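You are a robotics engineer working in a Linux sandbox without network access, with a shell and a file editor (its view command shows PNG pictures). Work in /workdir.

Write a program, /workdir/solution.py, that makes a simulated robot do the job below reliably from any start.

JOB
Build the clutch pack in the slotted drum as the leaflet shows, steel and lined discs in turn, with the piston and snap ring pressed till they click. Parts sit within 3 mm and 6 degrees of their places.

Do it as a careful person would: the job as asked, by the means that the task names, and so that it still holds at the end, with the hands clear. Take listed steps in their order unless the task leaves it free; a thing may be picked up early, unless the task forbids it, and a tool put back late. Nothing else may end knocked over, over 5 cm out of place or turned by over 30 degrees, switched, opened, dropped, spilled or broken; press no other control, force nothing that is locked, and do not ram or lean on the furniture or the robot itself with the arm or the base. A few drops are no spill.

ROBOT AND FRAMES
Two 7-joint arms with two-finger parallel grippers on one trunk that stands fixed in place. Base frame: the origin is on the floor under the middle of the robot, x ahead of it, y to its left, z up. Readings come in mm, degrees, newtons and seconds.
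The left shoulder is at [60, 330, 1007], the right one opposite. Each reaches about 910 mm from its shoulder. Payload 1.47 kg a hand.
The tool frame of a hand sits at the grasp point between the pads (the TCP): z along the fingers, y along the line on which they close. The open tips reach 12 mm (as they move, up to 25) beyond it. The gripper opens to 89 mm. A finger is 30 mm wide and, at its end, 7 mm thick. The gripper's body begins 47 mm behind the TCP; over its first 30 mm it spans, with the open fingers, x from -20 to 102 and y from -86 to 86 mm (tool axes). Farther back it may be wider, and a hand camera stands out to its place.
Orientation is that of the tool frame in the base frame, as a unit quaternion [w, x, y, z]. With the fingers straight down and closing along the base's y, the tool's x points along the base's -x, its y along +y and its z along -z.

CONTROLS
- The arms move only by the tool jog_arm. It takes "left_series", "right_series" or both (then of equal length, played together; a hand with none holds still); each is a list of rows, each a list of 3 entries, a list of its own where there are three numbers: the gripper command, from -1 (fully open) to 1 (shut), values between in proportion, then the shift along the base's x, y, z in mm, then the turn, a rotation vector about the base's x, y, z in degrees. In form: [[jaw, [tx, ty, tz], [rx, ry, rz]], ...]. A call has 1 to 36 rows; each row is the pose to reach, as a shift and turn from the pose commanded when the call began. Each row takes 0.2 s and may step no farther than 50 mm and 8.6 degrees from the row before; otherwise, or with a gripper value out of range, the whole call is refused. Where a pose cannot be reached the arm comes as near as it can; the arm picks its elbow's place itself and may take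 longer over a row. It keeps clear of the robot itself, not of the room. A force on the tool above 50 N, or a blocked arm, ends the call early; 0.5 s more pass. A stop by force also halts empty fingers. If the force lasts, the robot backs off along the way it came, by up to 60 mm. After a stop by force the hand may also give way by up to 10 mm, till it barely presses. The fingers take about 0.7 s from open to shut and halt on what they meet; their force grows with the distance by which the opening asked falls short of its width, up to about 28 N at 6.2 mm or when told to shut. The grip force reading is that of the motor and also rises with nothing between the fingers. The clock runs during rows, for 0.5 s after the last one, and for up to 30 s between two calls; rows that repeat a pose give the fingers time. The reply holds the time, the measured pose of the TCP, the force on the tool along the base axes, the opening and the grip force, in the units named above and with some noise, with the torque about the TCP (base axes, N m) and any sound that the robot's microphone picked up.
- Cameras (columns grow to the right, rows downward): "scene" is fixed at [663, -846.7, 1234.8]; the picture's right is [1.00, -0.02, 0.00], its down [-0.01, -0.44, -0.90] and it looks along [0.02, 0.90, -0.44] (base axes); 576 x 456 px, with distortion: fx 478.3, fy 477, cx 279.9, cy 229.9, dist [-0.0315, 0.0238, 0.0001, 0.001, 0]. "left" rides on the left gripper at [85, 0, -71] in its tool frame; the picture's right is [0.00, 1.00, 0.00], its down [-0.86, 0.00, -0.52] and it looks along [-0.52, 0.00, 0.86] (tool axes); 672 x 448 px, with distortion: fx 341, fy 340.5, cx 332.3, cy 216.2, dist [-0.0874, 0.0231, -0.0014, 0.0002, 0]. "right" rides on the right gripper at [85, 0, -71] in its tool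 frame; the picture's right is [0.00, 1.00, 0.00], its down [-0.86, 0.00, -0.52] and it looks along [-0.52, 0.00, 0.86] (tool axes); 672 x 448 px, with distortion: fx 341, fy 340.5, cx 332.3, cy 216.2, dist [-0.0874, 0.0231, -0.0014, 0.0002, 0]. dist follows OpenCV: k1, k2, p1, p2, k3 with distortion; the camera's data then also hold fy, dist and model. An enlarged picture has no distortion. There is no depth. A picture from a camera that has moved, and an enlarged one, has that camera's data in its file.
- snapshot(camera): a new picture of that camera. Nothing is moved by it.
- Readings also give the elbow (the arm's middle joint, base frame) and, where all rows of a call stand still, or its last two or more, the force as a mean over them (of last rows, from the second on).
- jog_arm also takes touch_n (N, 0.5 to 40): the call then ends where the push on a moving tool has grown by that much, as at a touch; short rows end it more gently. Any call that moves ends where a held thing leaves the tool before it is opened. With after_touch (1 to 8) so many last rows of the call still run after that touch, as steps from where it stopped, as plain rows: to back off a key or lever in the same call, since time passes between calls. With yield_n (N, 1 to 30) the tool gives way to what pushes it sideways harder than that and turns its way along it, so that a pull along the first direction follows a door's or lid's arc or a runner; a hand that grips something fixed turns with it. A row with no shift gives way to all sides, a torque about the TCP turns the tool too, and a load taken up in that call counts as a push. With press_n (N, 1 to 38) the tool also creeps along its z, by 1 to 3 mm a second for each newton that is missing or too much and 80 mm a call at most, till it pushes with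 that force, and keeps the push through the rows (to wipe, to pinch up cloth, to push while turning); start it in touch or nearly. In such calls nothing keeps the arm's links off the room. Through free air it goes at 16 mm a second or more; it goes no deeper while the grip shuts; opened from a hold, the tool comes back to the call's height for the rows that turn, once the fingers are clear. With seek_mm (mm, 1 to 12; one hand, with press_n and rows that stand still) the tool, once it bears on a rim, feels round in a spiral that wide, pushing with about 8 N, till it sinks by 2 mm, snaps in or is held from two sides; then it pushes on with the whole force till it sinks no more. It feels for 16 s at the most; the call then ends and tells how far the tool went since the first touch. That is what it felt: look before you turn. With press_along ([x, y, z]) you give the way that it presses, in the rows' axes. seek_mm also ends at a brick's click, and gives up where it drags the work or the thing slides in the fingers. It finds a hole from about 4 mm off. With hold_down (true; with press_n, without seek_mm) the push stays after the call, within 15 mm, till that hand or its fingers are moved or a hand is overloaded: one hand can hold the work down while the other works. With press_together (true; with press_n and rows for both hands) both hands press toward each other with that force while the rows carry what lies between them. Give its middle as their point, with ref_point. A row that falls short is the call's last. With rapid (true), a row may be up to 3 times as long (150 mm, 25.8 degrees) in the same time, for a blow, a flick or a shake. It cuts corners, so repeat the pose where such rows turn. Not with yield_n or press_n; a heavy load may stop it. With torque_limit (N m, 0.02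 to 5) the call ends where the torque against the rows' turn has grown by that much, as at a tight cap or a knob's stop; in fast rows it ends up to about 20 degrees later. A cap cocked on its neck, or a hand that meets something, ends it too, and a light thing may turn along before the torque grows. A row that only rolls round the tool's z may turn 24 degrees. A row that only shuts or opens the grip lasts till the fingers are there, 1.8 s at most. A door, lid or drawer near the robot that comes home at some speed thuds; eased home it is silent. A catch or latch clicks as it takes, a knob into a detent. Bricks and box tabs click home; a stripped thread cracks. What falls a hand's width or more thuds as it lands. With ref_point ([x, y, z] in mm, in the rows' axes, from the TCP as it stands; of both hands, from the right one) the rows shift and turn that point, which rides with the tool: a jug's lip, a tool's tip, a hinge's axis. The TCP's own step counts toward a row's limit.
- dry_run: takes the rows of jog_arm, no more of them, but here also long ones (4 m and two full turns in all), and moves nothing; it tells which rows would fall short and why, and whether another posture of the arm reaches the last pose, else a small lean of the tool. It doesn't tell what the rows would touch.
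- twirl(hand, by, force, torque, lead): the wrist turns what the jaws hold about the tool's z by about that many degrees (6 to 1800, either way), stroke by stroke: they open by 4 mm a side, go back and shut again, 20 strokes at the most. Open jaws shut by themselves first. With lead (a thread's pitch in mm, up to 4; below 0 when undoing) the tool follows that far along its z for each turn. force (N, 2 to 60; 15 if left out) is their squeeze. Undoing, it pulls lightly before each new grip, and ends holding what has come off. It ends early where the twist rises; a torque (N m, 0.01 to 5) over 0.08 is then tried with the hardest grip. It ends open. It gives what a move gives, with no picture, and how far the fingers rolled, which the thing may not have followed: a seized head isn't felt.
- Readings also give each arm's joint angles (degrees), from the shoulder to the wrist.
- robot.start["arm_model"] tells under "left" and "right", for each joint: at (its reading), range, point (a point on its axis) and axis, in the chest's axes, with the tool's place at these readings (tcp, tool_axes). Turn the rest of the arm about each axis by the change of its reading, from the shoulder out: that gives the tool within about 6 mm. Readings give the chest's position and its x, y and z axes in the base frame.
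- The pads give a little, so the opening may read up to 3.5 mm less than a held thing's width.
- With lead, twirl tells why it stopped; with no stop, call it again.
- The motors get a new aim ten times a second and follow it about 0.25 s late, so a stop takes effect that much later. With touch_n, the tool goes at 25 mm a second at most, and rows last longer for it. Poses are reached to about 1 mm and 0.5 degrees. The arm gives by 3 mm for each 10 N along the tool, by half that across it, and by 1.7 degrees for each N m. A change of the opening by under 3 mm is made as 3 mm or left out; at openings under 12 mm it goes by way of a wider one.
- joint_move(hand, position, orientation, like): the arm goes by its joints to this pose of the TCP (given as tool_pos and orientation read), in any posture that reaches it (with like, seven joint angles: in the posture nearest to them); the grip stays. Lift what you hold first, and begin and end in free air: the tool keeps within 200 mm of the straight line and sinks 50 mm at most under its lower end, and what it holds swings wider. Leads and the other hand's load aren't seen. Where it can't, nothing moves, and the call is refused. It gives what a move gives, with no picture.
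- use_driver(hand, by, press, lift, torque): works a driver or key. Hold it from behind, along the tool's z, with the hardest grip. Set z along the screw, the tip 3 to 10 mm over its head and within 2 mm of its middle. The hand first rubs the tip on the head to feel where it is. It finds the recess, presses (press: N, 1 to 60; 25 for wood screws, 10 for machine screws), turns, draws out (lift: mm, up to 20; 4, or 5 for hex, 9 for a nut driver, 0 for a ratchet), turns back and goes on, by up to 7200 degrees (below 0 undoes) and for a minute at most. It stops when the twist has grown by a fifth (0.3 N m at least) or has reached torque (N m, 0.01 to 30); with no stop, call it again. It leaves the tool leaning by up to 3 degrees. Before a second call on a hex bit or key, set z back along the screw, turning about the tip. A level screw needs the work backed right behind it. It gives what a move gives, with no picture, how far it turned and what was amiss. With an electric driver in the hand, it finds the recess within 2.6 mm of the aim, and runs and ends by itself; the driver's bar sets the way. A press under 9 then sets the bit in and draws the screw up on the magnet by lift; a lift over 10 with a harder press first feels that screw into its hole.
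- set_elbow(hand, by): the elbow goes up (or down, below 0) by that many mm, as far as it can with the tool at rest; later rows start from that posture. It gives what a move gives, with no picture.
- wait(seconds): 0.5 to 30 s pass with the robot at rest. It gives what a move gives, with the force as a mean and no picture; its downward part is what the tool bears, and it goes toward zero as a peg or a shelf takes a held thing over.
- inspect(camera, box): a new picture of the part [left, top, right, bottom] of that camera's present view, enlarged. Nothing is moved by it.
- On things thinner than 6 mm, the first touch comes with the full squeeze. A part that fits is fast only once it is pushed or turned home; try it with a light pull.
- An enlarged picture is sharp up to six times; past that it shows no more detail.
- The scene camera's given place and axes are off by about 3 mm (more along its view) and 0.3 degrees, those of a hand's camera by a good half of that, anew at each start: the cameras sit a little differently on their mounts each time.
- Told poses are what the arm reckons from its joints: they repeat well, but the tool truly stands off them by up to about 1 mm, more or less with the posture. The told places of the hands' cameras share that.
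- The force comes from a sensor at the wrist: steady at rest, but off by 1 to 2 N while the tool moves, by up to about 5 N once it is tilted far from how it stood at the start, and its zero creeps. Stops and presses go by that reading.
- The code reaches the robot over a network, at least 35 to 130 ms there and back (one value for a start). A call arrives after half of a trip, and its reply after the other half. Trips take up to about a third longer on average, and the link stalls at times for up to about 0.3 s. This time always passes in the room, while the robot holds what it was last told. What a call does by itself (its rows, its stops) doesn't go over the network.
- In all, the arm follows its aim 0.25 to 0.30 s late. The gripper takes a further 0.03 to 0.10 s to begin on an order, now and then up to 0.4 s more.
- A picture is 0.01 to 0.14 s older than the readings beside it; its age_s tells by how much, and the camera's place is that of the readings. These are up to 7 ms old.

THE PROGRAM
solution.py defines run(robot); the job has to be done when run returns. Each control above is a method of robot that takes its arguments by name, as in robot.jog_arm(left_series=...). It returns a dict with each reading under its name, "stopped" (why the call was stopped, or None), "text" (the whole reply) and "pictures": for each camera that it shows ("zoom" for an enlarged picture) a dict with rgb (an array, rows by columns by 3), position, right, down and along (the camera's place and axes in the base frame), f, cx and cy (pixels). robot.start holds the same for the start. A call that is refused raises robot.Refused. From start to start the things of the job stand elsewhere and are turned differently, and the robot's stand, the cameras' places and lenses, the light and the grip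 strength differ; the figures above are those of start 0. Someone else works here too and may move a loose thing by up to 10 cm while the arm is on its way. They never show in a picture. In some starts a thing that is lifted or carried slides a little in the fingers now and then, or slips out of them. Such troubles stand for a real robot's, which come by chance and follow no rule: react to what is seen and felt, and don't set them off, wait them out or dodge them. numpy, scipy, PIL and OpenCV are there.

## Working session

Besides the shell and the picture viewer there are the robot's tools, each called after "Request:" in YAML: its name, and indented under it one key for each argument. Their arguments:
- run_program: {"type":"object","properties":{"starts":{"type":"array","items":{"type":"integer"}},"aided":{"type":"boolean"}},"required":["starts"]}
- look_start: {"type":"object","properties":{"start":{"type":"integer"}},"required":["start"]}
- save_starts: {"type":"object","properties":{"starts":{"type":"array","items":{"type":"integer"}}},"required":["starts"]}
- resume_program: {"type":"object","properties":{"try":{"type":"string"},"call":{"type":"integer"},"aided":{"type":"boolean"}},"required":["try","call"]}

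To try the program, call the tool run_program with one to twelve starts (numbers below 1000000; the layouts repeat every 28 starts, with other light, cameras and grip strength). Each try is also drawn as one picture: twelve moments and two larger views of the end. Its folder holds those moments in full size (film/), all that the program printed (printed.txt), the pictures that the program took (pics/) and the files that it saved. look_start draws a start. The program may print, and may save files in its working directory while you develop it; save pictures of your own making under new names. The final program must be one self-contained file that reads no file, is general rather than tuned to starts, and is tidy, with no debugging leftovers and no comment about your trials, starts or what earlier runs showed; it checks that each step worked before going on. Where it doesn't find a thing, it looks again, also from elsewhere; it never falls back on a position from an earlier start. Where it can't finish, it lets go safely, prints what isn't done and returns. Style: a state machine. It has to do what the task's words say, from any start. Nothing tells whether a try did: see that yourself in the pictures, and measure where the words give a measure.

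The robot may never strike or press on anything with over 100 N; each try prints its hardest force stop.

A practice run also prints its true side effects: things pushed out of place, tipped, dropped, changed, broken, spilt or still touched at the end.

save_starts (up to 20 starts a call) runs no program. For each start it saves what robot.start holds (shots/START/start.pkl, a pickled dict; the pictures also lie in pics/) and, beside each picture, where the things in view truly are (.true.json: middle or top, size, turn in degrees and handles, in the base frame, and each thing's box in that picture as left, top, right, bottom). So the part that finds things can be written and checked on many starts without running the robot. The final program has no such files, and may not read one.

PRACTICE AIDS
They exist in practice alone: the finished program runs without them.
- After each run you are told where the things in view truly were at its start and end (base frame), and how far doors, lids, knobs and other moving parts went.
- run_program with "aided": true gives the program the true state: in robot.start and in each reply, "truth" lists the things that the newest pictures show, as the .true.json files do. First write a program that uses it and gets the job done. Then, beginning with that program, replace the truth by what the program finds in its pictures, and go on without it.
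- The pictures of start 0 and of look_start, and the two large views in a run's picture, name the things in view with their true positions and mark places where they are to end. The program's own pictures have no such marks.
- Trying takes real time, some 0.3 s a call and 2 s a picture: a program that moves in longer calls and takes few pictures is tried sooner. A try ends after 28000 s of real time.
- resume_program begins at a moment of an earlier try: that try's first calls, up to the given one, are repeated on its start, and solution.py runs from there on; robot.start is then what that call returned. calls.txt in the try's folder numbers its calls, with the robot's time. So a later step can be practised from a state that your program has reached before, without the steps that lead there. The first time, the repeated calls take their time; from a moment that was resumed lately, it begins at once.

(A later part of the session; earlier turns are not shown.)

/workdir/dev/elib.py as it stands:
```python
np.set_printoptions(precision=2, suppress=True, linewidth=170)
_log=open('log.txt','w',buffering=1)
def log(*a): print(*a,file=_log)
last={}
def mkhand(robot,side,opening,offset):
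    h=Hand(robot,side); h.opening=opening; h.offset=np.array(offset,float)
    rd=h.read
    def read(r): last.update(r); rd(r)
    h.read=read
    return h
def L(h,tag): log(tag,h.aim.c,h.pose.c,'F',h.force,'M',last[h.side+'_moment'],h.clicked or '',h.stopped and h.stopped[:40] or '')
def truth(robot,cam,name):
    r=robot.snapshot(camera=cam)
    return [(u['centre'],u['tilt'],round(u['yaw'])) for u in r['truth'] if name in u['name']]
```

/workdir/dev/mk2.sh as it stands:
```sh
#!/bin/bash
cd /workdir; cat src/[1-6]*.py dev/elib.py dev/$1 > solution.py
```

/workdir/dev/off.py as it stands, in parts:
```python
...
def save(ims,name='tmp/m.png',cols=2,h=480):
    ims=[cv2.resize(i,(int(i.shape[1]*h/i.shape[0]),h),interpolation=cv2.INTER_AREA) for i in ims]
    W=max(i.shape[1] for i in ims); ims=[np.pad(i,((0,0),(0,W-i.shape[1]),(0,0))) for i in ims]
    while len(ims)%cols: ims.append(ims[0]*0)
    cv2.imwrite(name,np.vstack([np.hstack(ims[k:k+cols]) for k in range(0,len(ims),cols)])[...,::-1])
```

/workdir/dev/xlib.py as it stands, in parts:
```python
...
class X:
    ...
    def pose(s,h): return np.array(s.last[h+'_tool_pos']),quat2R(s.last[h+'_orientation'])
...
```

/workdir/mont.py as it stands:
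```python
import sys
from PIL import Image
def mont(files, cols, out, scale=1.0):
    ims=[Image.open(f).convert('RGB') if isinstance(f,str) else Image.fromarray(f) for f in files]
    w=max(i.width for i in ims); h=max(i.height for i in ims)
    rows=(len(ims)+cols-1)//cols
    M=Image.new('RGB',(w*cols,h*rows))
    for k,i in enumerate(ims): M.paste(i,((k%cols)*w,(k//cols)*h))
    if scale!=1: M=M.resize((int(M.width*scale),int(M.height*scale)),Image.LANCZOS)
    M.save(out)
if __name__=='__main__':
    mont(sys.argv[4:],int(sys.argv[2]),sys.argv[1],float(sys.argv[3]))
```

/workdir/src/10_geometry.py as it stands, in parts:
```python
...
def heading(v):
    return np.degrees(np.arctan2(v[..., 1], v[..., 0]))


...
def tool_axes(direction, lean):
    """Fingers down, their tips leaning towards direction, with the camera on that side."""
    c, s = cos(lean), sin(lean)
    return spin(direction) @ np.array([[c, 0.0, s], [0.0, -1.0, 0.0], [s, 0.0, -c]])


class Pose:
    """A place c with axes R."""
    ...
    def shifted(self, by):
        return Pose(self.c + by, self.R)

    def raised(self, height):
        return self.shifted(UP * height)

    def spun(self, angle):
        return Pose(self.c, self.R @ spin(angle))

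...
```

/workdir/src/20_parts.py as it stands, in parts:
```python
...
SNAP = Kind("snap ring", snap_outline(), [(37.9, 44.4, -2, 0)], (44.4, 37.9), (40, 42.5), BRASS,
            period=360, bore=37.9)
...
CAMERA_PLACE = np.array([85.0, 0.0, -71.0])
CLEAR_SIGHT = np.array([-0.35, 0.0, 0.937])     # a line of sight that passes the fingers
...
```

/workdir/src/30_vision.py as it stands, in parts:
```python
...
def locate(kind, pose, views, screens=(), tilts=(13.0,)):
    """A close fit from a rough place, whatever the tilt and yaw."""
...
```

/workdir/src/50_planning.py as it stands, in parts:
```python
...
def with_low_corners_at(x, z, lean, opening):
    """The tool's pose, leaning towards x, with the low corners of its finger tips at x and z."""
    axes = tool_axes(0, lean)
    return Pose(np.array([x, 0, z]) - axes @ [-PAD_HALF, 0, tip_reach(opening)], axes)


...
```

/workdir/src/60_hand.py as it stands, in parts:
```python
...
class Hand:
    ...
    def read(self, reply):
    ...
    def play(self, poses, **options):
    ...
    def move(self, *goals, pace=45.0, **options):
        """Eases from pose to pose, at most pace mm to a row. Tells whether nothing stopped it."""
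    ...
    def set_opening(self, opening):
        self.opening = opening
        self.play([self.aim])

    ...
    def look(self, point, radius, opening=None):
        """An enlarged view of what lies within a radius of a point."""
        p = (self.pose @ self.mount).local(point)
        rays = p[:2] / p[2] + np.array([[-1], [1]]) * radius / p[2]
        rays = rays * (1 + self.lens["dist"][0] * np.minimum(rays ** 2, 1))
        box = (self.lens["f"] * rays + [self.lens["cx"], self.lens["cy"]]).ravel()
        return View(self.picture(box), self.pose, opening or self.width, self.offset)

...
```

```bash
cd /workdir && cat runs/026*/log.txt | cut -c1-170
```

```text
[744.5 -49.  868.9] -30.366868418497603
over [708.89 -70.26 854.69] [708.9 -70.8 854.2] F [ 0.4 -0.3  1.1] M [0.0, 0.12, 0.04]  
corner 825.3 w0.0 [708.89 -70.26 853.89] [709.  -70.7 853.8] F [ 0.5 -0.3  1.5] M [0.0, 0.11, 0.03]  
corner 824.7 w0.0 [708.89 -70.26 853.09] [708.9 -70.9 853.2] F [ 0.7 -0.3  1.7] M [0.02, 0.11, 0.04]  
corner 824.2 w0.0 [708.89 -70.26 852.29] [709.  -70.8 852.7] F [ 0.5 -0.4  2.6] M [0.02, 0.12, 0.04]  
corner 824.2 w0.0 [708.89 -70.26 851.49] [709.  -70.8 852.7] F [ 0.5 -0.5  3.4] M [0.02, 0.15, 0.05]  
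[([745.0, -50.0, 826.0], 5, -89)]
corner 824.1 w0.0 [708.89 -70.26 850.69] [709.1 -70.8 852.6] F [ 0.  -0.6  4.7] M [0.01, 0.15, 0.04]  
corner 824.0 w0.0 [708.89 -70.26 849.89] [709.1 -70.8 852.5] F [-0.5 -0.9  5.7] M [0.02, 0.16, 0.05]  
corner 823.9 w0.0 [708.89 -70.26 848.39] [709.3 -70.7 852.4] F [-1.3 -1.1  6.9] M [0.0, 0.15, 0.04]  
corner 823.9 w0.0 [708.89 -70.26 846.89] [709.5 -70.7 852.4] F [-1.7 -1.4  8.1] M [0.01, 0.18, 0.05]  
[([745.0, -50.0, 826.0], 6, -89)]
corner 823.8 w0.0 [708.89 -70.26 845.39] [709.6 -70.7 852.3] F [-2.  -0.8 10. ] M [0.01, 0.19, 0.04]  
corner 823.8 w0.0 [708.89 -70.26 843.89] [709.8 -70.6 852.3] F [-0.9 -1.1 10.7] M [0.03, 0.15, 0.06]  
corner 823.7 w0.0 [708.89 -70.26 842.39] [709.9 -70.6 852.2] F [-2.1 -1.5 12.8] M [0.01, 0.17, 0.04]  
corner 823.7 w0.0 [708.89 -70.26 840.89] [710.  -70.5 852.2] F [-2.8 -1.6 14.3] M [-0.03, 0.22, 0.03]  
[([746.0, -49.0, 826.0], 6, -89)]
corner 823.6 w0.0 [708.89 -70.26 839.39] [710.2 -70.4 852.1] F [-4.  -2.3 16.5] M [-0.02, 0.26, 0.04]  
corner 823.4 w0.0 [708.89 -70.26 837.89] [710.5 -70.1 851.9] F [-4.7 -2.4 17.7] M [-0.05, 0.28, 0.03]  
corner 823.3 w0.0 [708.89 -70.26 836.39] [710.8 -70.  851.8] F [-5.2 -2.7 18.8] M [-0.06, 0.3, 0.03]  
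corner 823.2 w0.0 [708.89 -70.26 834.89] [710.9 -69.9 851.7] F [-4.3 -2.2 20.2] M [-0.03, 0.25, 0.04]  
[([747.0, -49.0, 826.0], 6, -89)]
corner 823.4 w0.0 [708.89 -70.26 833.39] [711.  -69.7 851.9] F [-5.6 -2.8 22.4] M [-0.03, 0.26, 0.05]  
corner 823.1 w0.0 [708.89 -70.26 831.89] [711.2 -69.5 851.6] F [-5.9 -2.8 23.3] M [-0.06, 0.3, 0.06]  
corner 823.1 w0.0 [708.89 -70.26 830.39] [711.3 -69.4 851.6] F [-7.3 -3.5 25.2] M [-0.09, 0.35, 0.06]  
corner 823.0 w0.0 [708.89 -70.26 828.89] [711.4 -69.3 851.5] F [-8.6 -3.9 27.2] M [-0.11, 0.37, 0.05]  
[([748.0, -48.0, 825.0], 6, -89)]
corner 823.0 w0.0 [708.89 -70.26 827.39] [711.5 -69.3 851.5] F [-9.6 -4.5 28.8] M [-0.11, 0.42, 0.05]  
corner 822.9 w0.0 [708.89 -70.26 825.89] [711.5 -69.3 851.4] F [-10.7  -4.9  30.5] M [-0.12, 0.41, 0.06]  
corner 822.7 w0.0 [708.89 -70.26 824.39] [711.7 -69.4 851.2] F [-10.6  -4.1  31.8] M [-0.11, 0.44, 0.04]  
corner 822.6 w0.0 [708.89 -70.26 822.89] [711.8 -69.4 851.1] F [-11.   -4.4  32.9] M [-0.1, 0.44, 0.06]  
[([748.0, -48.0, 825.0], 6, -89)]
corner 822.5 w0.0 [708.89 -70.26 821.39] [711.8 -69.4 851. ] F [-10.7  -4.7  34.7] M [-0.12, 0.4, 0.05]  
corner 822.5 w0.0 [708.89 -70.26 819.89] [711.9 -69.4 851. ] F [-11.3  -5.2  35.7] M [-0.1, 0.41, 0.05]  
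corner 822.4 w0.0 [708.89 -70.26 818.39] [712.  -69.4 850.9] F [-12.8  -5.7  38.2] M [-0.14, 0.46, 0.07]  
corner 822.4 w0.0 [708.89 -70.26 816.89] [712.  -69.4 850.9] F [-13.4  -5.9  39.2] M [-0.16, 0.46, 0.05]  
[([748.0, -48.0, 825.0], 6, -89)]
[([748.0, -48.0, 825.0], 6, -89)]
up [708.89 -70.26 880.69] [709.1 -71.1 880.7] F [ 0.5 -0.4  0.8] M [0.01, 0.12, 0.04]  
[([745.0, -50.0, 823.0], 0, -89)]
```

```bash
cd /workdir && cat > dev/e10.py <<'EOF'
def run(robot):
    h=mkhand(robot,'right',0,[-2.6,0.3,2.1])
    h.opening=h.width
    h.move(h.aim.raised(30)); h.set_opening(0)
    seat=Pose([744.5,-49.7,822.2])
    log([u for u in robot.snapshot(camera='right')['truth'] if 'snap' in u['name']])
    for d in range(-45,80,15):
        at=seat.spun(d) @ with_low_corners_at(-41.0,0,32,0)
        h.move(at.raised(20),at.raised(7))
        h.move(at.raised(4.5),pace=3); log('angle',d+180)
        un=h.force; s=''
        for k in range(12):
            push=h.force-un
            if push[2]>3 or h.clicked: break
            h.play([h.aim.raised(-0.6)]); s+=f' {h.pose.c[2]-at.c[2]+822.2:.1f}:{(h.force-un)[2]:.1f}'
        v=h.look(seat.c,58)
        t=locate(SNAP,seat.raised(4),[v])
        log(s, truth(robot,'right','snap'), t.pose.c, f'tilt {t.pose.tilt:.1f} towards {heading(t.pose.R[:,2])%360:.0f} s{t.score:.2f}')
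        h.move(at.raised(20),pace=5)
EOF
bash dev/mk2.sh e10.py
```

```text
(no output)
```

Request:
resume_program:
  try: "022_start3"
  call: 554
  aided: true

```text
start 3: the program ran to its end; ended at 851 s after 110 calls; force stops 0; side effects: none; picture: runs/027_start3/film.png
truly, at the start (base frame, mm): return spring pack middle [583.0, -12.0, 766.0], turned -91.0 degrees; needle thrust race middle [590.0, -92.0, 764.0], turned -90.0 degrees; lugged steel disc middle [620.0, 100.0, 763.0], turned -57.0 degrees; lined disc middle [620.0, -192.0, 763.0], turned -89.0 degrees; lugged steel disc middle [756.0, 86.0, 763.0], turned -64.0 degrees; lined disc middle [751.0, -218.0, 763.0], turned -95.0 degrees; lugged steel disc middle [620.0, 230.0, 763.0], turned -54.0 degrees; lined disc middle [620.0, -330.0, 763.0], turned -84.0 degrees; lugged steel disc middle [755.0, 230.0, 763.0], turned -62.0 degrees; lined disc middle [755.0, -330.0, 763.0], turned -92.0 degrees; thick backing disc middle [619.0, 359.0, 764.0], turned -60.0 degrees; splined hub middle [691.0, -425.0, 770.0], turned -113.0 degrees; apply piston middle [708.0, 385.0, 769.0], turned 135.0 degrees; snap ring middle [617.0, -444.0, 763.0], turned -89.0 degrees; slotted drum middle [745.0, -50.0, 791.0], turned -90.0 degrees
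truly, at the end (base frame, mm): lined disc middle [745.0, -50.0, 805.0], turned -90.0 degrees; lugged steel disc middle [745.0, -50.0, 798.0], turned -90.0 degrees; lined disc middle [745.0, -50.0, 801.0], turned -90.0 degrees; lugged steel disc middle [745.0, -50.0, 813.0], turned -90.0 degrees; lined disc middle [745.0, -50.0, 815.0], turned -60.0 degrees; lugged steel disc middle [745.0, -50.0, 808.0], turned -90.0 degrees; lined disc middle [745.0, -50.0, 810.0], turned -90.0 degrees; thick backing disc middle [745.0, -51.0, 818.0], turned -90.0 degrees; splined hub middle [745.0, -50.0, 814.0], turned -60.0 degrees; apply piston middle [745.0, -50.0, 788.0], turned 87.0 degrees; snap ring middle [745.0, -50.0, 823.0], turned -91.0 degrees; slotted drum middle [745.0, -50.0, 791.0], turned -90.0 degrees; leaflet middle [955.0, -6.0, 883.0], turned -84.0 degrees
```

```bash
cd /workdir && cat runs/027*/log.txt | cut -c1-400
```

```text
[{'name': 'snap ring', 'centre': [745.0, -50.0, 823.0], 'size': [88.0, 89.0, 2.0], 'yaw': -90.0, 'tilt': 0, 'foot_top_z': [822.0, 824.0]}]
angle 135
 825.9:0.4 825.8:0.3 824.8:0.3 824.5:1.2 824.4:1.7 824.4:2.3 824.3:3.8 [([745.0, -50.0, 826.0], 5, -90)] [743.64 -48.95 828.79] tilt 5.4 towards 157 s0.82
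angle 150
 825.8:0.6 825.8:0.4 825.0:0.4 824.6:1.4 824.6:1.6 824.5:2.6 824.5:3.7 [([745.0, -50.0, 825.0], 5, -89)] [744.22 -49.16 828.81] tilt 5.4 towards 155 s0.89
angle 165
 826.0:0.0 826.1:-0.1 825.5:0.4 824.8:1.3 824.7:2.2 824.5:5.1 [([745.0, -50.0, 827.0], 8, -89)] [744.01 -49.69 830.41] tilt 6.2 towards 170 s0.83
angle 180
 825.8:0.1 825.8:-0.1 825.5:1.3 824.8:1.9 824.3:2.6 824.0:3.0 824.0:4.3 [([747.0, -49.0, 828.0], 8, -88)] [746.48 -49.   830.48] tilt 7.9 towards 184 s0.82
angle 195
 826.0:0.0 825.5:0.8 825.5:1.1 825.1:1.6 824.6:2.0 824.4:3.5 [([745.0, -49.0, 827.0], 7, -86)] [744.46 -49.59 830.34] tilt 8.0 towards 207 s0.83
angle 210
 825.9:0.2 825.9:-0.1 825.2:0.7 824.4:0.9 824.4:0.6 824.3:1.9 824.2:3.3 [([745.0, -50.0, 826.0], 5, -89)] [744.9  -49.9  828.27] tilt 5.5 towards 219 s0.88
angle 225
 826.0:-0.1 824.4:0.3 824.4:0.5 824.0:1.2 823.9:2.2 823.6:3.7 [([745.0, -50.0, 826.0], 5, -89)] [744.8  -49.86 828.37] tilt 6.2 towards 219 s0.86
angle 240
 826.6:0.1 825.6:-0.1 825.0:0.4 824.7:0.4 824.1:1.0 824.0:2.0 824.0:2.5 823.9:3.9 [([745.0, -50.0, 826.0], 5, -89)] [744.76 -49.9  828.56] tilt 5.9 towards 205 s0.74
angle 255
 825.7:0.2 825.8:0.1 825.2:0.8 824.3:1.2 824.1:1.9 823.9:2.4 823.8:3.7 [([745.0, -50.0, 827.0], 7, -90)] [744.98 -50.1  830.  ] tilt 7.1 towards 228 s0.77
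```

```bash
cd /workdir && cat > dev/e10.py <<'EOF'
def run(robot):
    h=mkhand(robot,'right',0,[-2.6,0.3,2.1])
    h.opening=h.width
    h.move(h.aim.raised(30))
    seat=Pose([744.5,-49.7,822.2])
    for w,lean in ((44,35),(50,35),(56,35),(62,35)):
        h.set_opening(w)
        x=-np.sqrt(42.0**2-(w/2+7.3)**2)
        at=seat.spun(0) @ with_low_corners_at(x,0,lean,w)
        h.move(at.raised(20),at.raised(7))
        h.move(at.raised(4.5),pace=3); log('w',w,'x',x)
        un=h.force; s=''
        for k in range(34):
            push=h.force-un
            if push[2]>30 or h.clicked or h.pose.c[2]-at.c[2]<0.8: break
            h.play([h.aim.raised(-1.0)]); s+=f' {h.pose.c[2]-at.c[2]+822.2:.1f}:{(h.force-un)[2]:.1f}({h.width})'
        log(s, h.clicked, h.force-un); c=h.clicked
        v=h.look(seat.c,70); cv2.imwrite(f'w{w}.png',v.rgb[...,::-1])
        log(last.get('heard'),[(u['centre'],u['tilt'],u['foot_top_z']) for u in robot.snapshot(camera='right')['truth'] if 'snap' in u['name']])
        h.move(at.raised(20),pace=5)
        log([(u['centre'],u['tilt'],u['foot_top_z']) for u in robot.snapshot(camera='right')['truth'] if 'snap' in u['name']])
        if c: break
EOF
bash dev/mk2.sh e10.py
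```

```text
(no output)
```

Request:
resume_program:
  try: "022_start3"
  call: 554
  aided: true

```text
start 3: the program ran to its end; ended at 803 s after 63 calls; force stops 0; side effects: none; picture: runs/028_start3/film.png
truly, at the start (base frame, mm): return spring pack middle [583.0, -12.0, 766.0], turned -91.0 degrees; needle thrust race middle [590.0, -92.0, 764.0], turned -90.0 degrees; lugged steel disc middle [620.0, 100.0, 763.0], turned -57.0 degrees; lined disc middle [620.0, -192.0, 763.0], turned -89.0 degrees; lugged steel disc middle [756.0, 86.0, 763.0], turned -64.0 degrees; lined disc middle [751.0, -218.0, 763.0], turned -95.0 degrees; lugged steel disc middle [620.0, 230.0, 763.0], turned -54.0 degrees; lined disc middle [620.0, -330.0, 763.0], turned -84.0 degrees; lugged steel disc middle [755.0, 230.0, 763.0], turned -62.0 degrees; lined disc middle [755.0, -330.0, 763.0], turned -92.0 degrees; thick backing disc middle [619.0, 359.0, 764.0], turned -60.0 degrees; splined hub middle [691.0, -425.0, 770.0], turned -113.0 degrees; apply piston middle [708.0, 385.0, 769.0], turned 135.0 degrees; snap ring middle [617.0, -444.0, 763.0], turned -89.0 degrees; slotted drum middle [745.0, -50.0, 791.0], turned -90.0 degrees
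truly, at the end (base frame, mm): return spring pack middle [745.0, -50.0, 789.0], turned -88.0 degrees; lined disc middle [745.0, -50.0, 805.0], turned -90.0 degrees; lugged steel disc middle [745.0, -50.0, 798.0], turned -90.0 degrees; lined disc middle [745.0, -50.0, 801.0], turned -90.0 degrees; lugged steel disc middle [745.0, -50.0, 813.0], turned -90.0 degrees; lined disc middle [745.0, -50.0, 815.0], turned -60.0 degrees; lugged steel disc middle [745.0, -50.0, 808.0], turned -90.0 degrees; lined disc middle [745.0, -50.0, 810.0], turned -90.0 degrees; thick backing disc middle [745.0, -51.0, 818.0], turned -90.0 degrees; splined hub middle [745.0, -50.0, 814.0], turned -60.0 degrees; apply piston middle [745.0, -50.0, 788.0], turned 87.0 degrees; snap ring middle [746.0, -63.0, 827.0], turned -104.0 degrees; slotted drum middle [745.0, -50.0, 791.0], turned -90.0 degrees; leaflet middle [955.0, -6.0, 883.0], turned -84.0 degrees
```

```bash
cd /workdir && cat runs/028*/log.txt | cut -c1-600
```

```text
w 44 x -30.091693205933094
 826.1:0.0(44.1) 825.8:1.7(44.1) 825.7:3.2(44.1) 825.6:4.5(44.1) 825.4:5.7(44.4) 825.4:6.4(44.4) 825.1:7.5(44.4) 825.0:7.6(44.4) 824.5:8.1(44.4) 824.4:10.1(44.7) 823.9:9.0(36.9) 822.3:8.0(44.7) False [1.  1.6 8. ]
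None [([745.0, -50.0, 825.0], 5, [819.0, 831.0])]
[([745.0, -57.0, 826.0], 6, [820.0, 833.0])]
w 50 x -26.84604253889203
 826.7:0.7(49.5) 826.1:1.6(49.5) 826.0:2.0(49.5) 825.7:2.9(49.5) 825.2:3.6(49.5) 825.1:3.7(49.5) 824.9:4.5(49.5) 824.6:5.2(50.1) 824.1:5.8(50.1) 823.9:6.2(50.1) 823.6:7.0(50.4) 823.1:7.6(50.4) 822.9:7.9(50.4) False [0.2 0.7 7.9]
None [([746.0, -58.0, 827.0], 8, [818.0, 837.0])]
[([746.0, -63.0, 827.0], 6, [819.0, 835.0])]
w 56 x -22.75763608110474
 826.2:0.1(55.5) 824.8:0.2(55.5) 824.0:0.3(55.5) 822.7:0.0(55.5) False [0.1 0.2 0. ]
None [([746.0, -63.0, 827.0], 6, [819.0, 835.0])]
[([746.0, -63.0, 827.0], 6, [819.0, 835.0])]
w 62 x -17.236879067859128
 825.8:0.2(61.5) 824.7:0.2(61.5) 823.7:0.3(61.5) 822.7:0.2(61.5) False [0.1 0.  0.2]
None [([746.0, -63.0, 827.0], 6, [819.0, 835.0])]
[([746.0, -63.0, 827.0], 6, [819.0, 835.0])]
```

```bash
cd /workdir && cat > dev/e10.py <<'EOF'
def run(robot):
    h=mkhand(robot,'right',0,[-2.6,0.3,2.1])
    h.opening=h.width
    h.move(h.aim.raised(30))
    seat=Pose([685,-300,754.5])
    for w,lean in ((24,35),(44,35),(60,35),(72,25),(72,40),(80,40),(89,30),(72,5)):
        h.set_opening(w)
        at=seat.spun(0) @ with_low_corners_at(0,0,lean,w)
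        h.move(at.raised(100),at.raised(7))
        h.move(at.raised(3),pace=3); log('w',w,'lean',lean)
        un=h.force; s=''
        for k in range(20):
            push=h.force-un
            if push[2]>30 or h.clicked or h.pose.c[2]-at.c[2]<-5: break
            h.play([h.aim.raised(-2.0)]); s+=f' {h.pose.c[2]-at.c[2]:.1f}:{(h.force-un)[2]:.1f}({h.width})'
        log(s, h.clicked, h.force-un); c=h.clicked
        v=h.look(seat.c,80); cv2.imwrite(f'w{w}_{lean}.png',v.rgb[...,::-1])
        h.move(at.raised(20),pace=5)
EOF
bash dev/mk2.sh e10.py
```

```text
(no output)
```

Request:
resume_program:
  try: "022_start3"
  call: 554
  aided: true

```text
start 3: the program ran to its end; ended at 953 s after 170 calls; force stops 0; side effects: none; picture: runs/029_start3/film.png
truly, at the start (base frame, mm): return spring pack middle [583.0, -12.0, 766.0], turned -91.0 degrees; needle thrust race middle [590.0, -92.0, 764.0], turned -90.0 degrees; lugged steel disc middle [620.0, 100.0, 763.0], turned -57.0 degrees; lined disc middle [620.0, -192.0, 763.0], turned -89.0 degrees; lugged steel disc middle [756.0, 86.0, 763.0], turned -64.0 degrees; lined disc middle [751.0, -218.0, 763.0], turned -95.0 degrees; lugged steel disc middle [620.0, 230.0, 763.0], turned -54.0 degrees; lined disc middle [620.0, -330.0, 763.0], turned -84.0 degrees; lugged steel disc middle [755.0, 230.0, 763.0], turned -62.0 degrees; lined disc middle [755.0, -330.0, 763.0], turned -92.0 degrees; thick backing disc middle [619.0, 359.0, 764.0], turned -60.0 degrees; splined hub middle [691.0, -425.0, 770.0], turned -113.0 degrees; apply piston middle [708.0, 385.0, 769.0], turned 135.0 degrees; snap ring middle [617.0, -444.0, 763.0], turned -89.0 degrees; slotted drum middle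 [745.0, -50.0, 791.0], turned -90.0 degrees
truly, at the end (base frame, mm): thick backing disc middle [745.0, -51.0, 818.0], turned -89.0 degrees; splined hub middle [745.0, -50.0, 814.0], turned -60.0 degrees; snap ring middle [745.0, -50.0, 823.0], turned -90.0 degrees; slotted drum middle [745.0, -50.0, 791.0], turned -90.0 degrees; leaflet middle [955.0, -6.0, 883.0], turned -84.0 degrees
```

```bash
cd /workdir && cat runs/029*/log.txt | cut -c1-600
```

```text
w 24 lean 35
 1.2:0.0(24.0) 0.9:2.8(24.0) 0.8:6.1(24.0) 0.8:9.2(24.3) 0.8:12.1(24.3) 0.8:14.9(24.3) 0.7:18.1(24.9) 0.7:21.1(24.9) 0.0:21.6(25.2) 0.0:20.0(23.1) 0.0:23.1(21.9) 0.0:26.4(21.9) -0.1:29.5(21.9) -0.1:32.4(22.5) False [-11.7   0.2  32.4]
w 44 lean 35
 0.8:-0.1(43.2) 0.6:2.7(43.5) 0.6:5.7(43.5) 0.6:9.1(44.1) 0.6:12.0(44.4) 0.5:14.7(44.7) 0.4:16.4(44.7) 0.2:15.5(43.5) 1.4:3.5(38.4) 0.6:4.2(44.1) 0.6:7.2(44.1) 0.5:10.1(44.1) 0.4:12.9(44.4) -0.1:15.6(45.3) 0.3:17.0(42.3) 0.2:20.1(42.9) 0.1:23.1(43.2) 0.0:25.3(43.2) 0.0:26.6(42.9) -0.2:29.7(43.5) False [-7.3 -0.4 29.7]
w 60 lean 35
 1.5:0.1(60.0) 0.7:2.1(60.0) 0.5:6.4(60.3) 0.4:7.8(60.9) 0.6:9.4(60.3) 0.5:12.5(60.9) 1.0:15.9(56.7) 0.4:17.3(59.1) 0.3:20.1(59.7) 0.2:22.9(59.1) -0.8:23.1(59.7) -1.1:25.9(61.2) -2.8:24.8(60.9) -5.1:24.2(64.8) False [-1.7  2.2 24.2]
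w 72 lean 25
 1.1:-0.1(72.0) 0.8:2.6(72.3) 0.7:4.6(72.9) 1.9:9.8(68.1) 0.4:8.4(72.9) 1.2:12.8(69.6) 1.1:15.1(69.9) 0.9:17.8(70.8) -0.9:21.1(75.6) -0.5:22.8(73.2) 0.8:3.6(68.7) 0.3:4.9(72.3) 0.1:7.4(72.9) -0.4:11.5(75.3) 0.8:13.3(70.8) 0.5:16.2(71.7) 0.3:18.0(72.0) 0.5:21.2(71.1) 0.4:22.6(70.8) -1.4:21.2(73.2) False [-2.9 -1.  21.2]
w 72 lean 40
 0.7:0.7(72.0) 0.6:3.2(72.0) 0.5:6.0(72.3) 0.8:9.7(71.1) 1.9:9.4(66.0) 1.1:14.5(69.6) 0.8:16.3(70.5) 0.5:18.3(71.7) -0.9:16.1(75.3) -0.7:23.3(74.4) -1.5:20.5(75.9) -0.6:27.4(73.2) -1.6:28.3(74.1) -1.4:31.6(73.5) False [-7.  -1.  31.6]
w 80 lean 40
 1.3:-0.1(79.5) 0.8:2.3(79.5) 0.7:4.7(80.1) 0.4:7.5(80.4) 0.3:10.1(80.7) 1.8:14.8(75.9) 0.8:16.1(78.9) -0.2:19.9(81.6) -3.5:17.1(90.3) -0.5:20.6(82.8) -3.2:15.6(89.1) -0.7:26.8(81.6) -0.8:29.7(81.6) -1.1:32.1(82.5) False [-9.7 -0.3 32.1]
w 89 lean 30
 1.3:0.0(88.5) 0.8:2.6(88.8) 0.7:6.4(89.1) 0.7:9.6(89.1) 0.6:12.0(89.1) 0.6:13.1(89.1) 0.6:16.1(89.1) 0.6:19.0(89.1) 0.5:22.0(89.1) 0.5:25.2(89.1) 0.5:28.0(89.1) 0.5:31.1(89.1) False [-16.8  -1.3  31.1]
w 72 lean 5
 1.5:0.1(71.7) 1.3:3.1(71.7) 1.1:6.3(72.0) 0.7:9.3(72.9) 0.4:10.8(73.2) 1.7:14.8(69.9) 1.6:16.5(69.9) 1.2:17.9(69.9) 1.9:3.5(65.1) 0.5:5.0(72.3) 0.3:8.0(72.9) 1.4:13.2(70.8) 1.9:2.5(68.7) 1.0:3.6(72.3) 0.8:6.4(72.9) 0.8:8.2(72.9) 1.9:11.0(69.9) 2.3:0.3(69.9) 1.2:5.0(72.3) 1.1:7.7(72.9) False [-3.8 -0.3  7.7]
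```

```bash
cd /workdir && cat > dev/e10.py <<'EOF'
def tr(robot): return [(u['centre'],u['tilt'],u['yaw'],u['foot_top_z'],u['size']) for u in robot.snapshot(camera='right')['truth'] if 'snap' in u['name']]
def run(robot):
    h=mkhand(robot,'right',0,[-2.6,0.3,2.1]); l=mkhand(robot,'left',89,[1.6,2.3,0.9])
    h.opening=h.width
    h.move(h.aim.raised(30))
    seat=Pose([744.5,-49.7,822.2])
    ax=tool_axes(-75,62); l.move(Pose(seat.c-ax@(CAMERA_PLACE+260*CLEAR_SIGHT),ax)); log('left',l.pose.c,l.stopped)
    import pickle
    for n,(w,d,x) in enumerate(((0,0,-41),(0,0,-39.5),(0,0,-38),(24,0,-37),(24,0,-35.5),(0,-45,-41),(0,-20,-41),(0,20,-41),(0,45,-41),(0,65,-41))):
        h.set_opening(w)
        at=seat.spun(d) @ with_low_corners_at(x,0,32,w)
        h.move(at.raised(20),at.raised(7))
        h.move(at.raised(4.5),pace=3); log('w',w,'angle',d+180,'x',x)
        un=h.force; s=''
        for k in range(12):
            push=h.force-un
            if push[2]>3 or h.clicked: break
            h.play([h.aim.raised(-0.6)]); s+=f' {h.pose.c[2]-at.c[2]+822.2:.1f}:{(h.force-un)[2]:.1f}'
        v=[h.look(seat.c,58),l.look(seat.c,62)]
        for k in (0,1): cv2.imwrite(f'p{n}_{k}.png',v[k].rgb[...,::-1])
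        t=locate(SNAP,seat.raised(4),v)
        log(s, tr(robot), t.pose.c, f'tilt {t.pose.tilt:.1f} towards {heading(t.pose.R[:,2])%360:.0f} s{t.score:.2f}')
        h.move(at.raised(20),pace=5)
EOF
bash dev/mk2.sh e10.py
```

```text
(no output)
```

Request:
resume_program:
  try: "022_start3"
  call: 554
  aided: true

```text
start 3: the program ran to its end; ended at 871 s after 135 calls; force stops 0; side effects: none; picture: runs/030_start3/film.png
truly, at the start (base frame, mm): return spring pack middle [583.0, -12.0, 766.0], turned -91.0 degrees; needle thrust race middle [590.0, -92.0, 764.0], turned -90.0 degrees; lugged steel disc middle [620.0, 100.0, 763.0], turned -57.0 degrees; lined disc middle [620.0, -192.0, 763.0], turned -89.0 degrees; lugged steel disc middle [756.0, 86.0, 763.0], turned -64.0 degrees; lined disc middle [751.0, -218.0, 763.0], turned -95.0 degrees; lugged steel disc middle [620.0, 230.0, 763.0], turned -54.0 degrees; lined disc middle [620.0, -330.0, 763.0], turned -84.0 degrees; lugged steel disc middle [755.0, 230.0, 763.0], turned -62.0 degrees; lined disc middle [755.0, -330.0, 763.0], turned -92.0 degrees; thick backing disc middle [619.0, 359.0, 764.0], turned -60.0 degrees; splined hub middle [691.0, -425.0, 770.0], turned -113.0 degrees; apply piston middle [708.0, 385.0, 769.0], turned 135.0 degrees; snap ring middle [617.0, -444.0, 763.0], turned -89.0 degrees; slotted drum middle [745.0, -50.0, 791.0], turned -90.0 degrees
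truly, at the end (base frame, mm): lugged steel disc middle [745.0, -50.0, 803.0], turned -30.0 degrees; lined disc middle [745.0, -50.0, 805.0], turned -90.0 degrees; lugged steel disc middle [745.0, -50.0, 798.0], turned -90.0 degrees; lined disc middle [745.0, -50.0, 801.0], turned -90.0 degrees; lugged steel disc middle [745.0, -50.0, 813.0], turned -90.0 degrees; lined disc middle [745.0, -50.0, 815.0], turned -60.0 degrees; lugged steel disc middle [745.0, -50.0, 808.0], turned -90.0 degrees; lined disc middle [745.0, -50.0, 810.0], turned -90.0 degrees; thick backing disc middle [745.0, -51.0, 818.0], turned -90.0 degrees; splined hub middle [745.0, -50.0, 814.0], turned -60.0 degrees; apply piston middle [745.0, -50.0, 788.0], turned 87.0 degrees; snap ring middle [745.0, -50.0, 823.0], turned -90.0 degrees; slotted drum middle [745.0, -50.0, 791.0], turned -90.0 degrees; leaflet middle [955.0, -6.0, 883.0], turned -84.0 degrees
```

```bash
cd /workdir && cat runs/030*/log.txt | cut -c1-600; python3 -c "
exec(open('dev/off.py').read())
save([cv2.imread(f'runs/030_start3/p{n}_1.png')[...,::-1] for n in (0,2,4,5,8,9)],cols=3,h=560)"
```

```text
left [705.4  94.6 908.3] False
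w 0 angle 180 x -41
 825.8:0.6 825.8:0.6 825.0:2.2 824.4:2.0 824.3:3.2 [([746.0, -50.0, 827.0], 8, -90.0, [820.0, 834.0], [88.0, 89.0, 2.0])] [743.38 -49.49 828.95] tilt 7.8 towards 180 s0.55
w 0 angle 180 x -39.5
 825.8:-0.2 825.7:1.1 824.8:1.4 824.6:2.0 824.5:4.4 [([745.0, -49.0, 827.0], 7, -89.0, [820.0, 834.0], [88.0, 89.0, 2.0])] [743.41 -48.59 828.62] tilt 8.2 towards 182 s0.52
w 0 angle 180 x -38
 825.8:-0.2 825.9:-0.4 825.7:1.1 825.6:1.8 824.7:8.3 [([746.0, -50.0, 827.0], 7, -90.0, [819.0, 835.0], [88.0, 89.0, 2.0])] [743.52 -49.22 829.57] tilt 9.1 towards 180 s0.52
w 24 angle 180 x -37
 826.3:-0.2 825.9:0.8 825.7:1.9 825.7:2.3 825.7:3.7 [([745.0, -50.0, 823.0], 0, -90.0, [822.0, 825.0], [88.0, 89.0, 2.0])] [743.67 -49.13 827.19] tilt 5.1 towards 150 s0.52
w 24 angle 180 x -35.5
 826.0:0.2 826.0:0.4 825.8:1.7 825.8:2.2 825.6:3.4 [([745.0, -50.0, 823.0], 0, -90.0, [822.0, 825.0], [88.0, 89.0, 2.0])] [742.98 -48.9  828.05] tilt 6.4 towards 148 s0.53
w 0 angle 135 x -41
 826.4:0.1 826.0:0.6 825.4:0.9 824.9:1.4 824.6:2.5 824.6:2.6 824.5:3.9 [([745.0, -50.0, 826.0], 5, -90.0, [819.0, 832.0], [88.0, 89.0, 2.0])] [743.64 -48.45 828.87] tilt 5.6 towards 155 s0.43
w 0 angle 160 x -41
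 825.9:0.5 826.0:0.3 825.1:0.7 824.8:1.6 824.7:1.9 824.7:2.6 824.6:3.9 [([745.0, -50.0, 826.0], 6, -89.0, [819.0, 834.0], [88.0, 89.0, 2.0])] [743.71 -48.84 829.47] tilt 8.5 towards 151 s0.50
w 0 angle 200 x -41
 826.4:0.0 825.5:0.5 825.4:0.7 825.2:1.1 824.9:1.7 824.4:2.2 824.3:3.5 [([744.0, -50.0, 826.0], 6, -89.0, [819.0, 834.0], [88.0, 89.0, 2.0])] [743.09 -49.61 830.2 ] tilt 8.5 towards 184 s0.56
w 0 angle 225 x -41
 826.5:0.2 825.6:0.3 824.9:0.5 824.8:0.4 824.1:0.9 824.0:2.2 823.9:2.5 823.9:3.9 [([745.0, -50.0, 826.0], 5, -89.0, [819.0, 832.0], [88.0, 89.0, 2.0])] [743.68 -49.64 829.51] tilt 6.8 towards 182 s0.57
w 0 angle 245 x -41
 825.9:0.0 825.8:0.0 825.3:0.5 825.0:0.6 824.2:1.2 824.1:2.1 824.0:3.5 [([745.0, -50.0, 826.0], 6, -89.0, [819.0, 833.0], [88.0, 89.0, 2.0])] [744.05 -49.74 829.41] tilt 7.5 towards 190 s0.56
```

View /workdir/tmp/m.png

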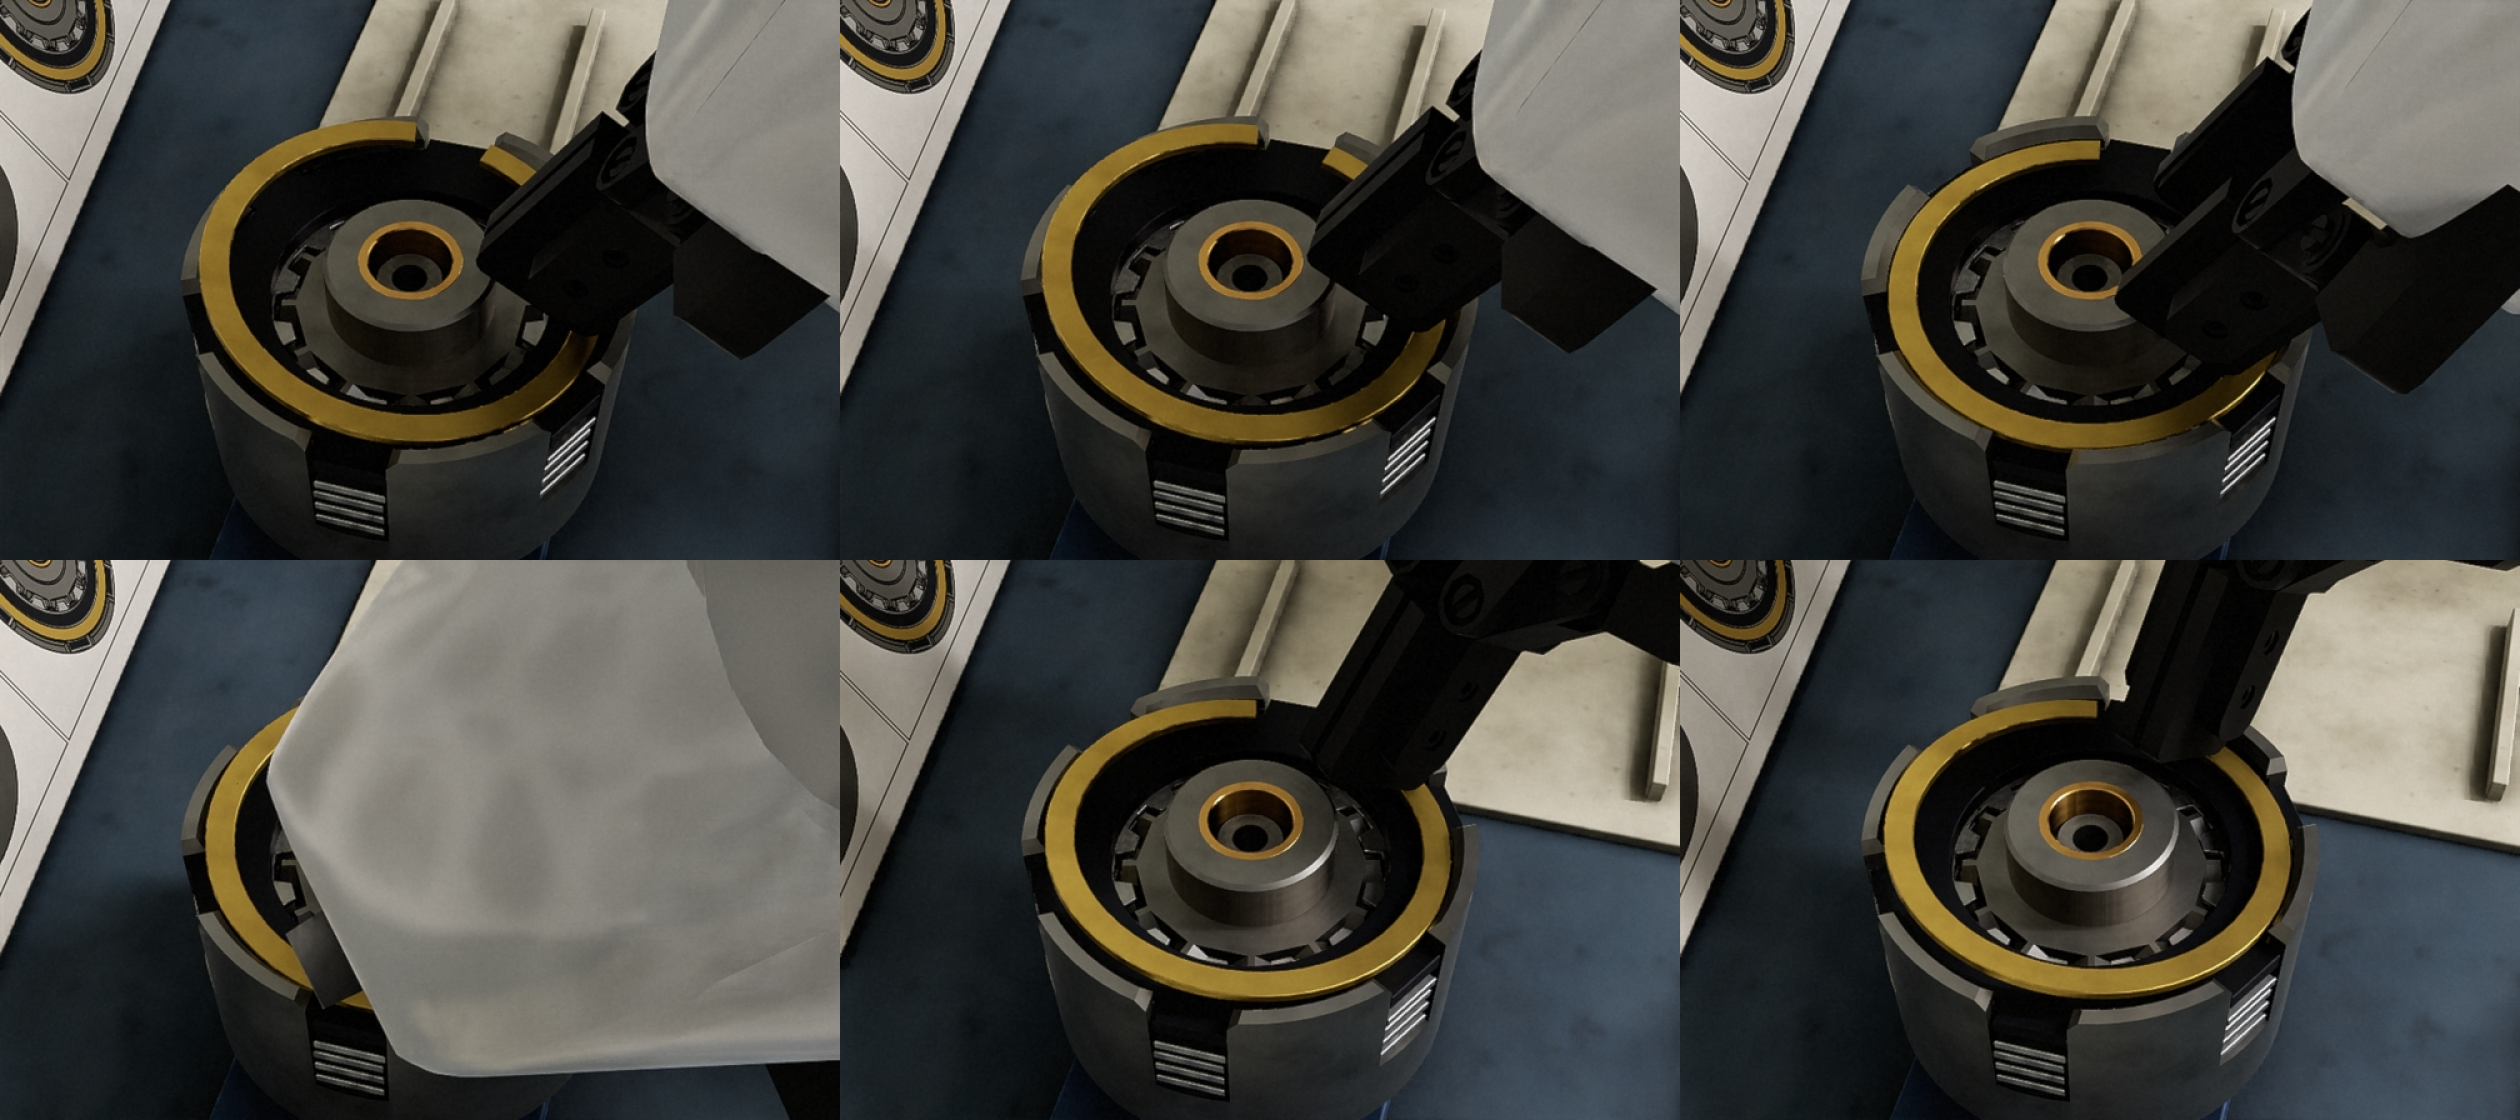

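```bash
cd /workdir && cat > dev/e10.py <<'EOF'
def tr(robot): return [(u['centre'],u['tilt'],u['yaw'],u['foot_top_z']) for u in robot.snapshot(camera='right')['truth'] if 'snap' in u['name']]
def run(robot):
    h=mkhand(robot,'right',0,[-2.6,0.3,2.1])
    h.opening=h.width
    h.move(h.aim.raised(30))
    seat=Pose([744.5,-49.7,822.2])
    for n,(w,d,x) in enumerate(((22,0,-36.5),)):
        h.set_opening(w)
        at=seat.spun(d) @ with_low_corners_at(x,0,32,w)
        h.move(at.raised(20),at.raised(7))
        h.move(at.raised(4.5),pace=3); log('w',w,'angle',d+180,'x',x)
        un=h.force; s=''
        for k in range(30):
            push=h.force-un
            if push[2]>36 or h.clicked: break
            h.play([h.aim.shifted([*(0.25*push[:2]),-1.5])]); log(f' {h.pose.c[2]-at.c[2]+822.2:.1f}',h.force-un,h.width,h.clicked, tr(robot) if k%3==2 else '')
        log(tr(robot))
        h.move(at.raised(20),pace=5); log(tr(robot))
EOF
bash dev/mk2.sh e10.py
```

```text
(no output)
```

Request:
resume_program:
  try: "022_start3"
  call: 554
  aided: true

```text
start 3: the program ran to its end; ended at 784 s after 45 calls; force stops 0; side effects: none; picture: runs/031_start3/film.png
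truly, at the start (base frame, mm): return spring pack middle [583.0, -12.0, 766.0], turned -91.0 degrees; needle thrust race middle [590.0, -92.0, 764.0], turned -90.0 degrees; lugged steel disc middle [620.0, 100.0, 763.0], turned -57.0 degrees; lined disc middle [620.0, -192.0, 763.0], turned -89.0 degrees; lugged steel disc middle [756.0, 86.0, 763.0], turned -64.0 degrees; lined disc middle [751.0, -218.0, 763.0], turned -95.0 degrees; lugged steel disc middle [620.0, 230.0, 763.0], turned -54.0 degrees; lined disc middle [620.0, -330.0, 763.0], turned -84.0 degrees; lugged steel disc middle [755.0, 230.0, 763.0], turned -62.0 degrees; lined disc middle [755.0, -330.0, 763.0], turned -92.0 degrees; thick backing disc middle [619.0, 359.0, 764.0], turned -60.0 degrees; splined hub middle [691.0, -425.0, 770.0], turned -113.0 degrees; apply piston middle [708.0, 385.0, 769.0], turned 135.0 degrees; snap ring middle [617.0, -444.0, 763.0], turned -89.0 degrees; slotted drum middle [745.0, -50.0, 791.0], turned -90.0 degrees
truly, at the end (base frame, mm): lined disc middle [745.0, -50.0, 805.0], turned -90.0 degrees; lugged steel disc middle [745.0, -50.0, 798.0], turned -90.0 degrees; lined disc middle [745.0, -50.0, 801.0], turned -90.0 degrees; lugged steel disc middle [745.0, -50.0, 813.0], turned -90.0 degrees; lined disc middle [745.0, -50.0, 815.0], turned -60.0 degrees; lugged steel disc middle [745.0, -50.0, 808.0], turned -90.0 degrees; lined disc middle [745.0, -50.0, 810.0], turned -90.0 degrees; thick backing disc middle [745.0, -51.0, 818.0], turned -90.0 degrees; splined hub middle [745.0, -51.0, 814.0], turned -60.0 degrees; apply piston middle [745.0, -50.0, 788.0], turned 87.0 degrees; snap ring middle [744.0, -50.0, 823.0], turned -93.0 degrees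; slotted drum middle [745.0, -50.0, 791.0], turned -90.0 degrees; leaflet middle [955.0, -6.0, 883.0], turned -84.0 degrees
```

```bash
cd /workdir && cat runs/031*/log.txt | cut -c1-600
```

```text
w 22 angle 180 x -36.5
 826.0 [0.1 0.2 1.4] 21.9 False 
 825.8 [-0.5  0.1  3. ] 21.9 False 
 825.7 [ 0.3 -0.3  4.2] 21.9 False [([745.0, -50.0, 823.0], 0, -90.0, [822.0, 825.0])]
 824.6 [-1.3 -0.4  5.3] 21.9 False 
 824.3 [0.2 0.1 5.5] 21.9 False 
 824.2 [-0.8 -0.6  7.8] 21.9 False [([745.0, -50.0, 823.0], 2, -90.0, [820.0, 826.0])]
 824.2 [-1.4 -0.8  9.3] 21.9 False 
 824.1 [-2.3 -1.2 10.4] 21.9 False 
 823.9 [-0.5 -0.6 11.8] 21.9 False [([745.0, -50.0, 823.0], 2, -90.0, [820.0, 826.0])]
 823.9 [-1.1 -0.7 13.1] 21.9 False 
 823.8 [-2.1 -1.1 15.4] 22.5 False 
 823.7 [-2.1 -0.5 16.1] 22.5 False [([745.0, -50.0, 823.0], 3, -90.0, [820.0, 826.0])]
 823.6 [-1.4 -0.7 18.1] 22.5 False 
 823.6 [-2.  -1.  19.1] 22.5 False 
 823.5 [-2.9 -1.4 20.5] 22.5 False [([745.0, -50.0, 823.0], 3, -90.0, [820.0, 826.0])]
 823.4 [-1.7 -0.9 21.7] 22.5 False 
 823.4 [-2.2 -0.9 22.8] 22.8 False 
 823.3 [-1.6 -1.1 24.5] 22.8 False [([745.0, -50.0, 823.0], 3, -90.0, [820.0, 827.0])]
 821.6 [-2.3 -4.  25.5] 23.1 False 
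 820.9 [ 0.1 -4.4 25.7] 24.0 False 
 820.8 [-1.5 -3.4 27.5] 24.3 False [([745.0, -49.0, 824.0], 4, -90.0, [819.0, 828.0])]
 820.8 [ 0.7 -2.8 27.8] 24.3 False 
 820.7 [-2.8 -3.4 30.8] 24.3 False 
 820.8 [ 0.  -2.6 30.6] 24.3 False [([745.0, -49.0, 824.0], 4, -90.0, [819.0, 830.0])]
 820.7 [-0.4 -2.  32.4] 24.9 False 
 820.7 [-1.3 -2.4 33.8] 24.9 False 
 820.6 [-1.7 -2.  35.5] 24.9 False [([745.0, -49.0, 824.0], 4, -90.0, [819.0, 830.0])]
 820.6 [-2.4 -2.4 36.8] 24.9 False 
[([745.0, -49.0, 824.0], 4, -90.0, [819.0, 830.0])]
[([744.0, -50.0, 823.0], 0, -93.0, [822.0, 824.0])]
```

```bash
cd /workdir && cat > dev/e10.py <<'EOF'
def tr(robot): return [(u['centre'],u['tilt'],u['yaw'],u['foot_top_z']) for u in robot.snapshot(camera='right')['truth'] if 'snap' in u['name']]
def run(robot):
    h=mkhand(robot,'right',0,[-2.6,0.3,2.1])
    h.opening=h.width
    h.move(h.aim.raised(30))
    seat=Pose([744.5,-49.7,822.2])
    w=72; h.set_opening(w)
    at=seat.spun(30) @ with_low_corners_at(0,0,30,w)
    h.move(at.raised(20),at.raised(7))
    for f in (8,12,16,20,24,28,34):
        h.move(at.raised(4.2),pace=3); un=h.force
        h.play([h.aim]*12,press_n=f,press_along=[0,0,-1])
        log(f,f' {h.pose.c[2]-at.c[2]+822.2:.1f}',h.pose.c-at.c,h.force-un,h.width,h.clicked,tr(robot),last['text'].split('\n')[-1][:300],last.get('stopped'))
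        c=h.clicked
        h.aim=h.pose; h.move(at.raised(10),pace=5); log('   up',h.pose.c-h.aim.c,h.width,tr(robot))
        if c: break
    log(last['text'])
EOF
bash dev/mk2.sh e10.py
```

```text
(no output)
```

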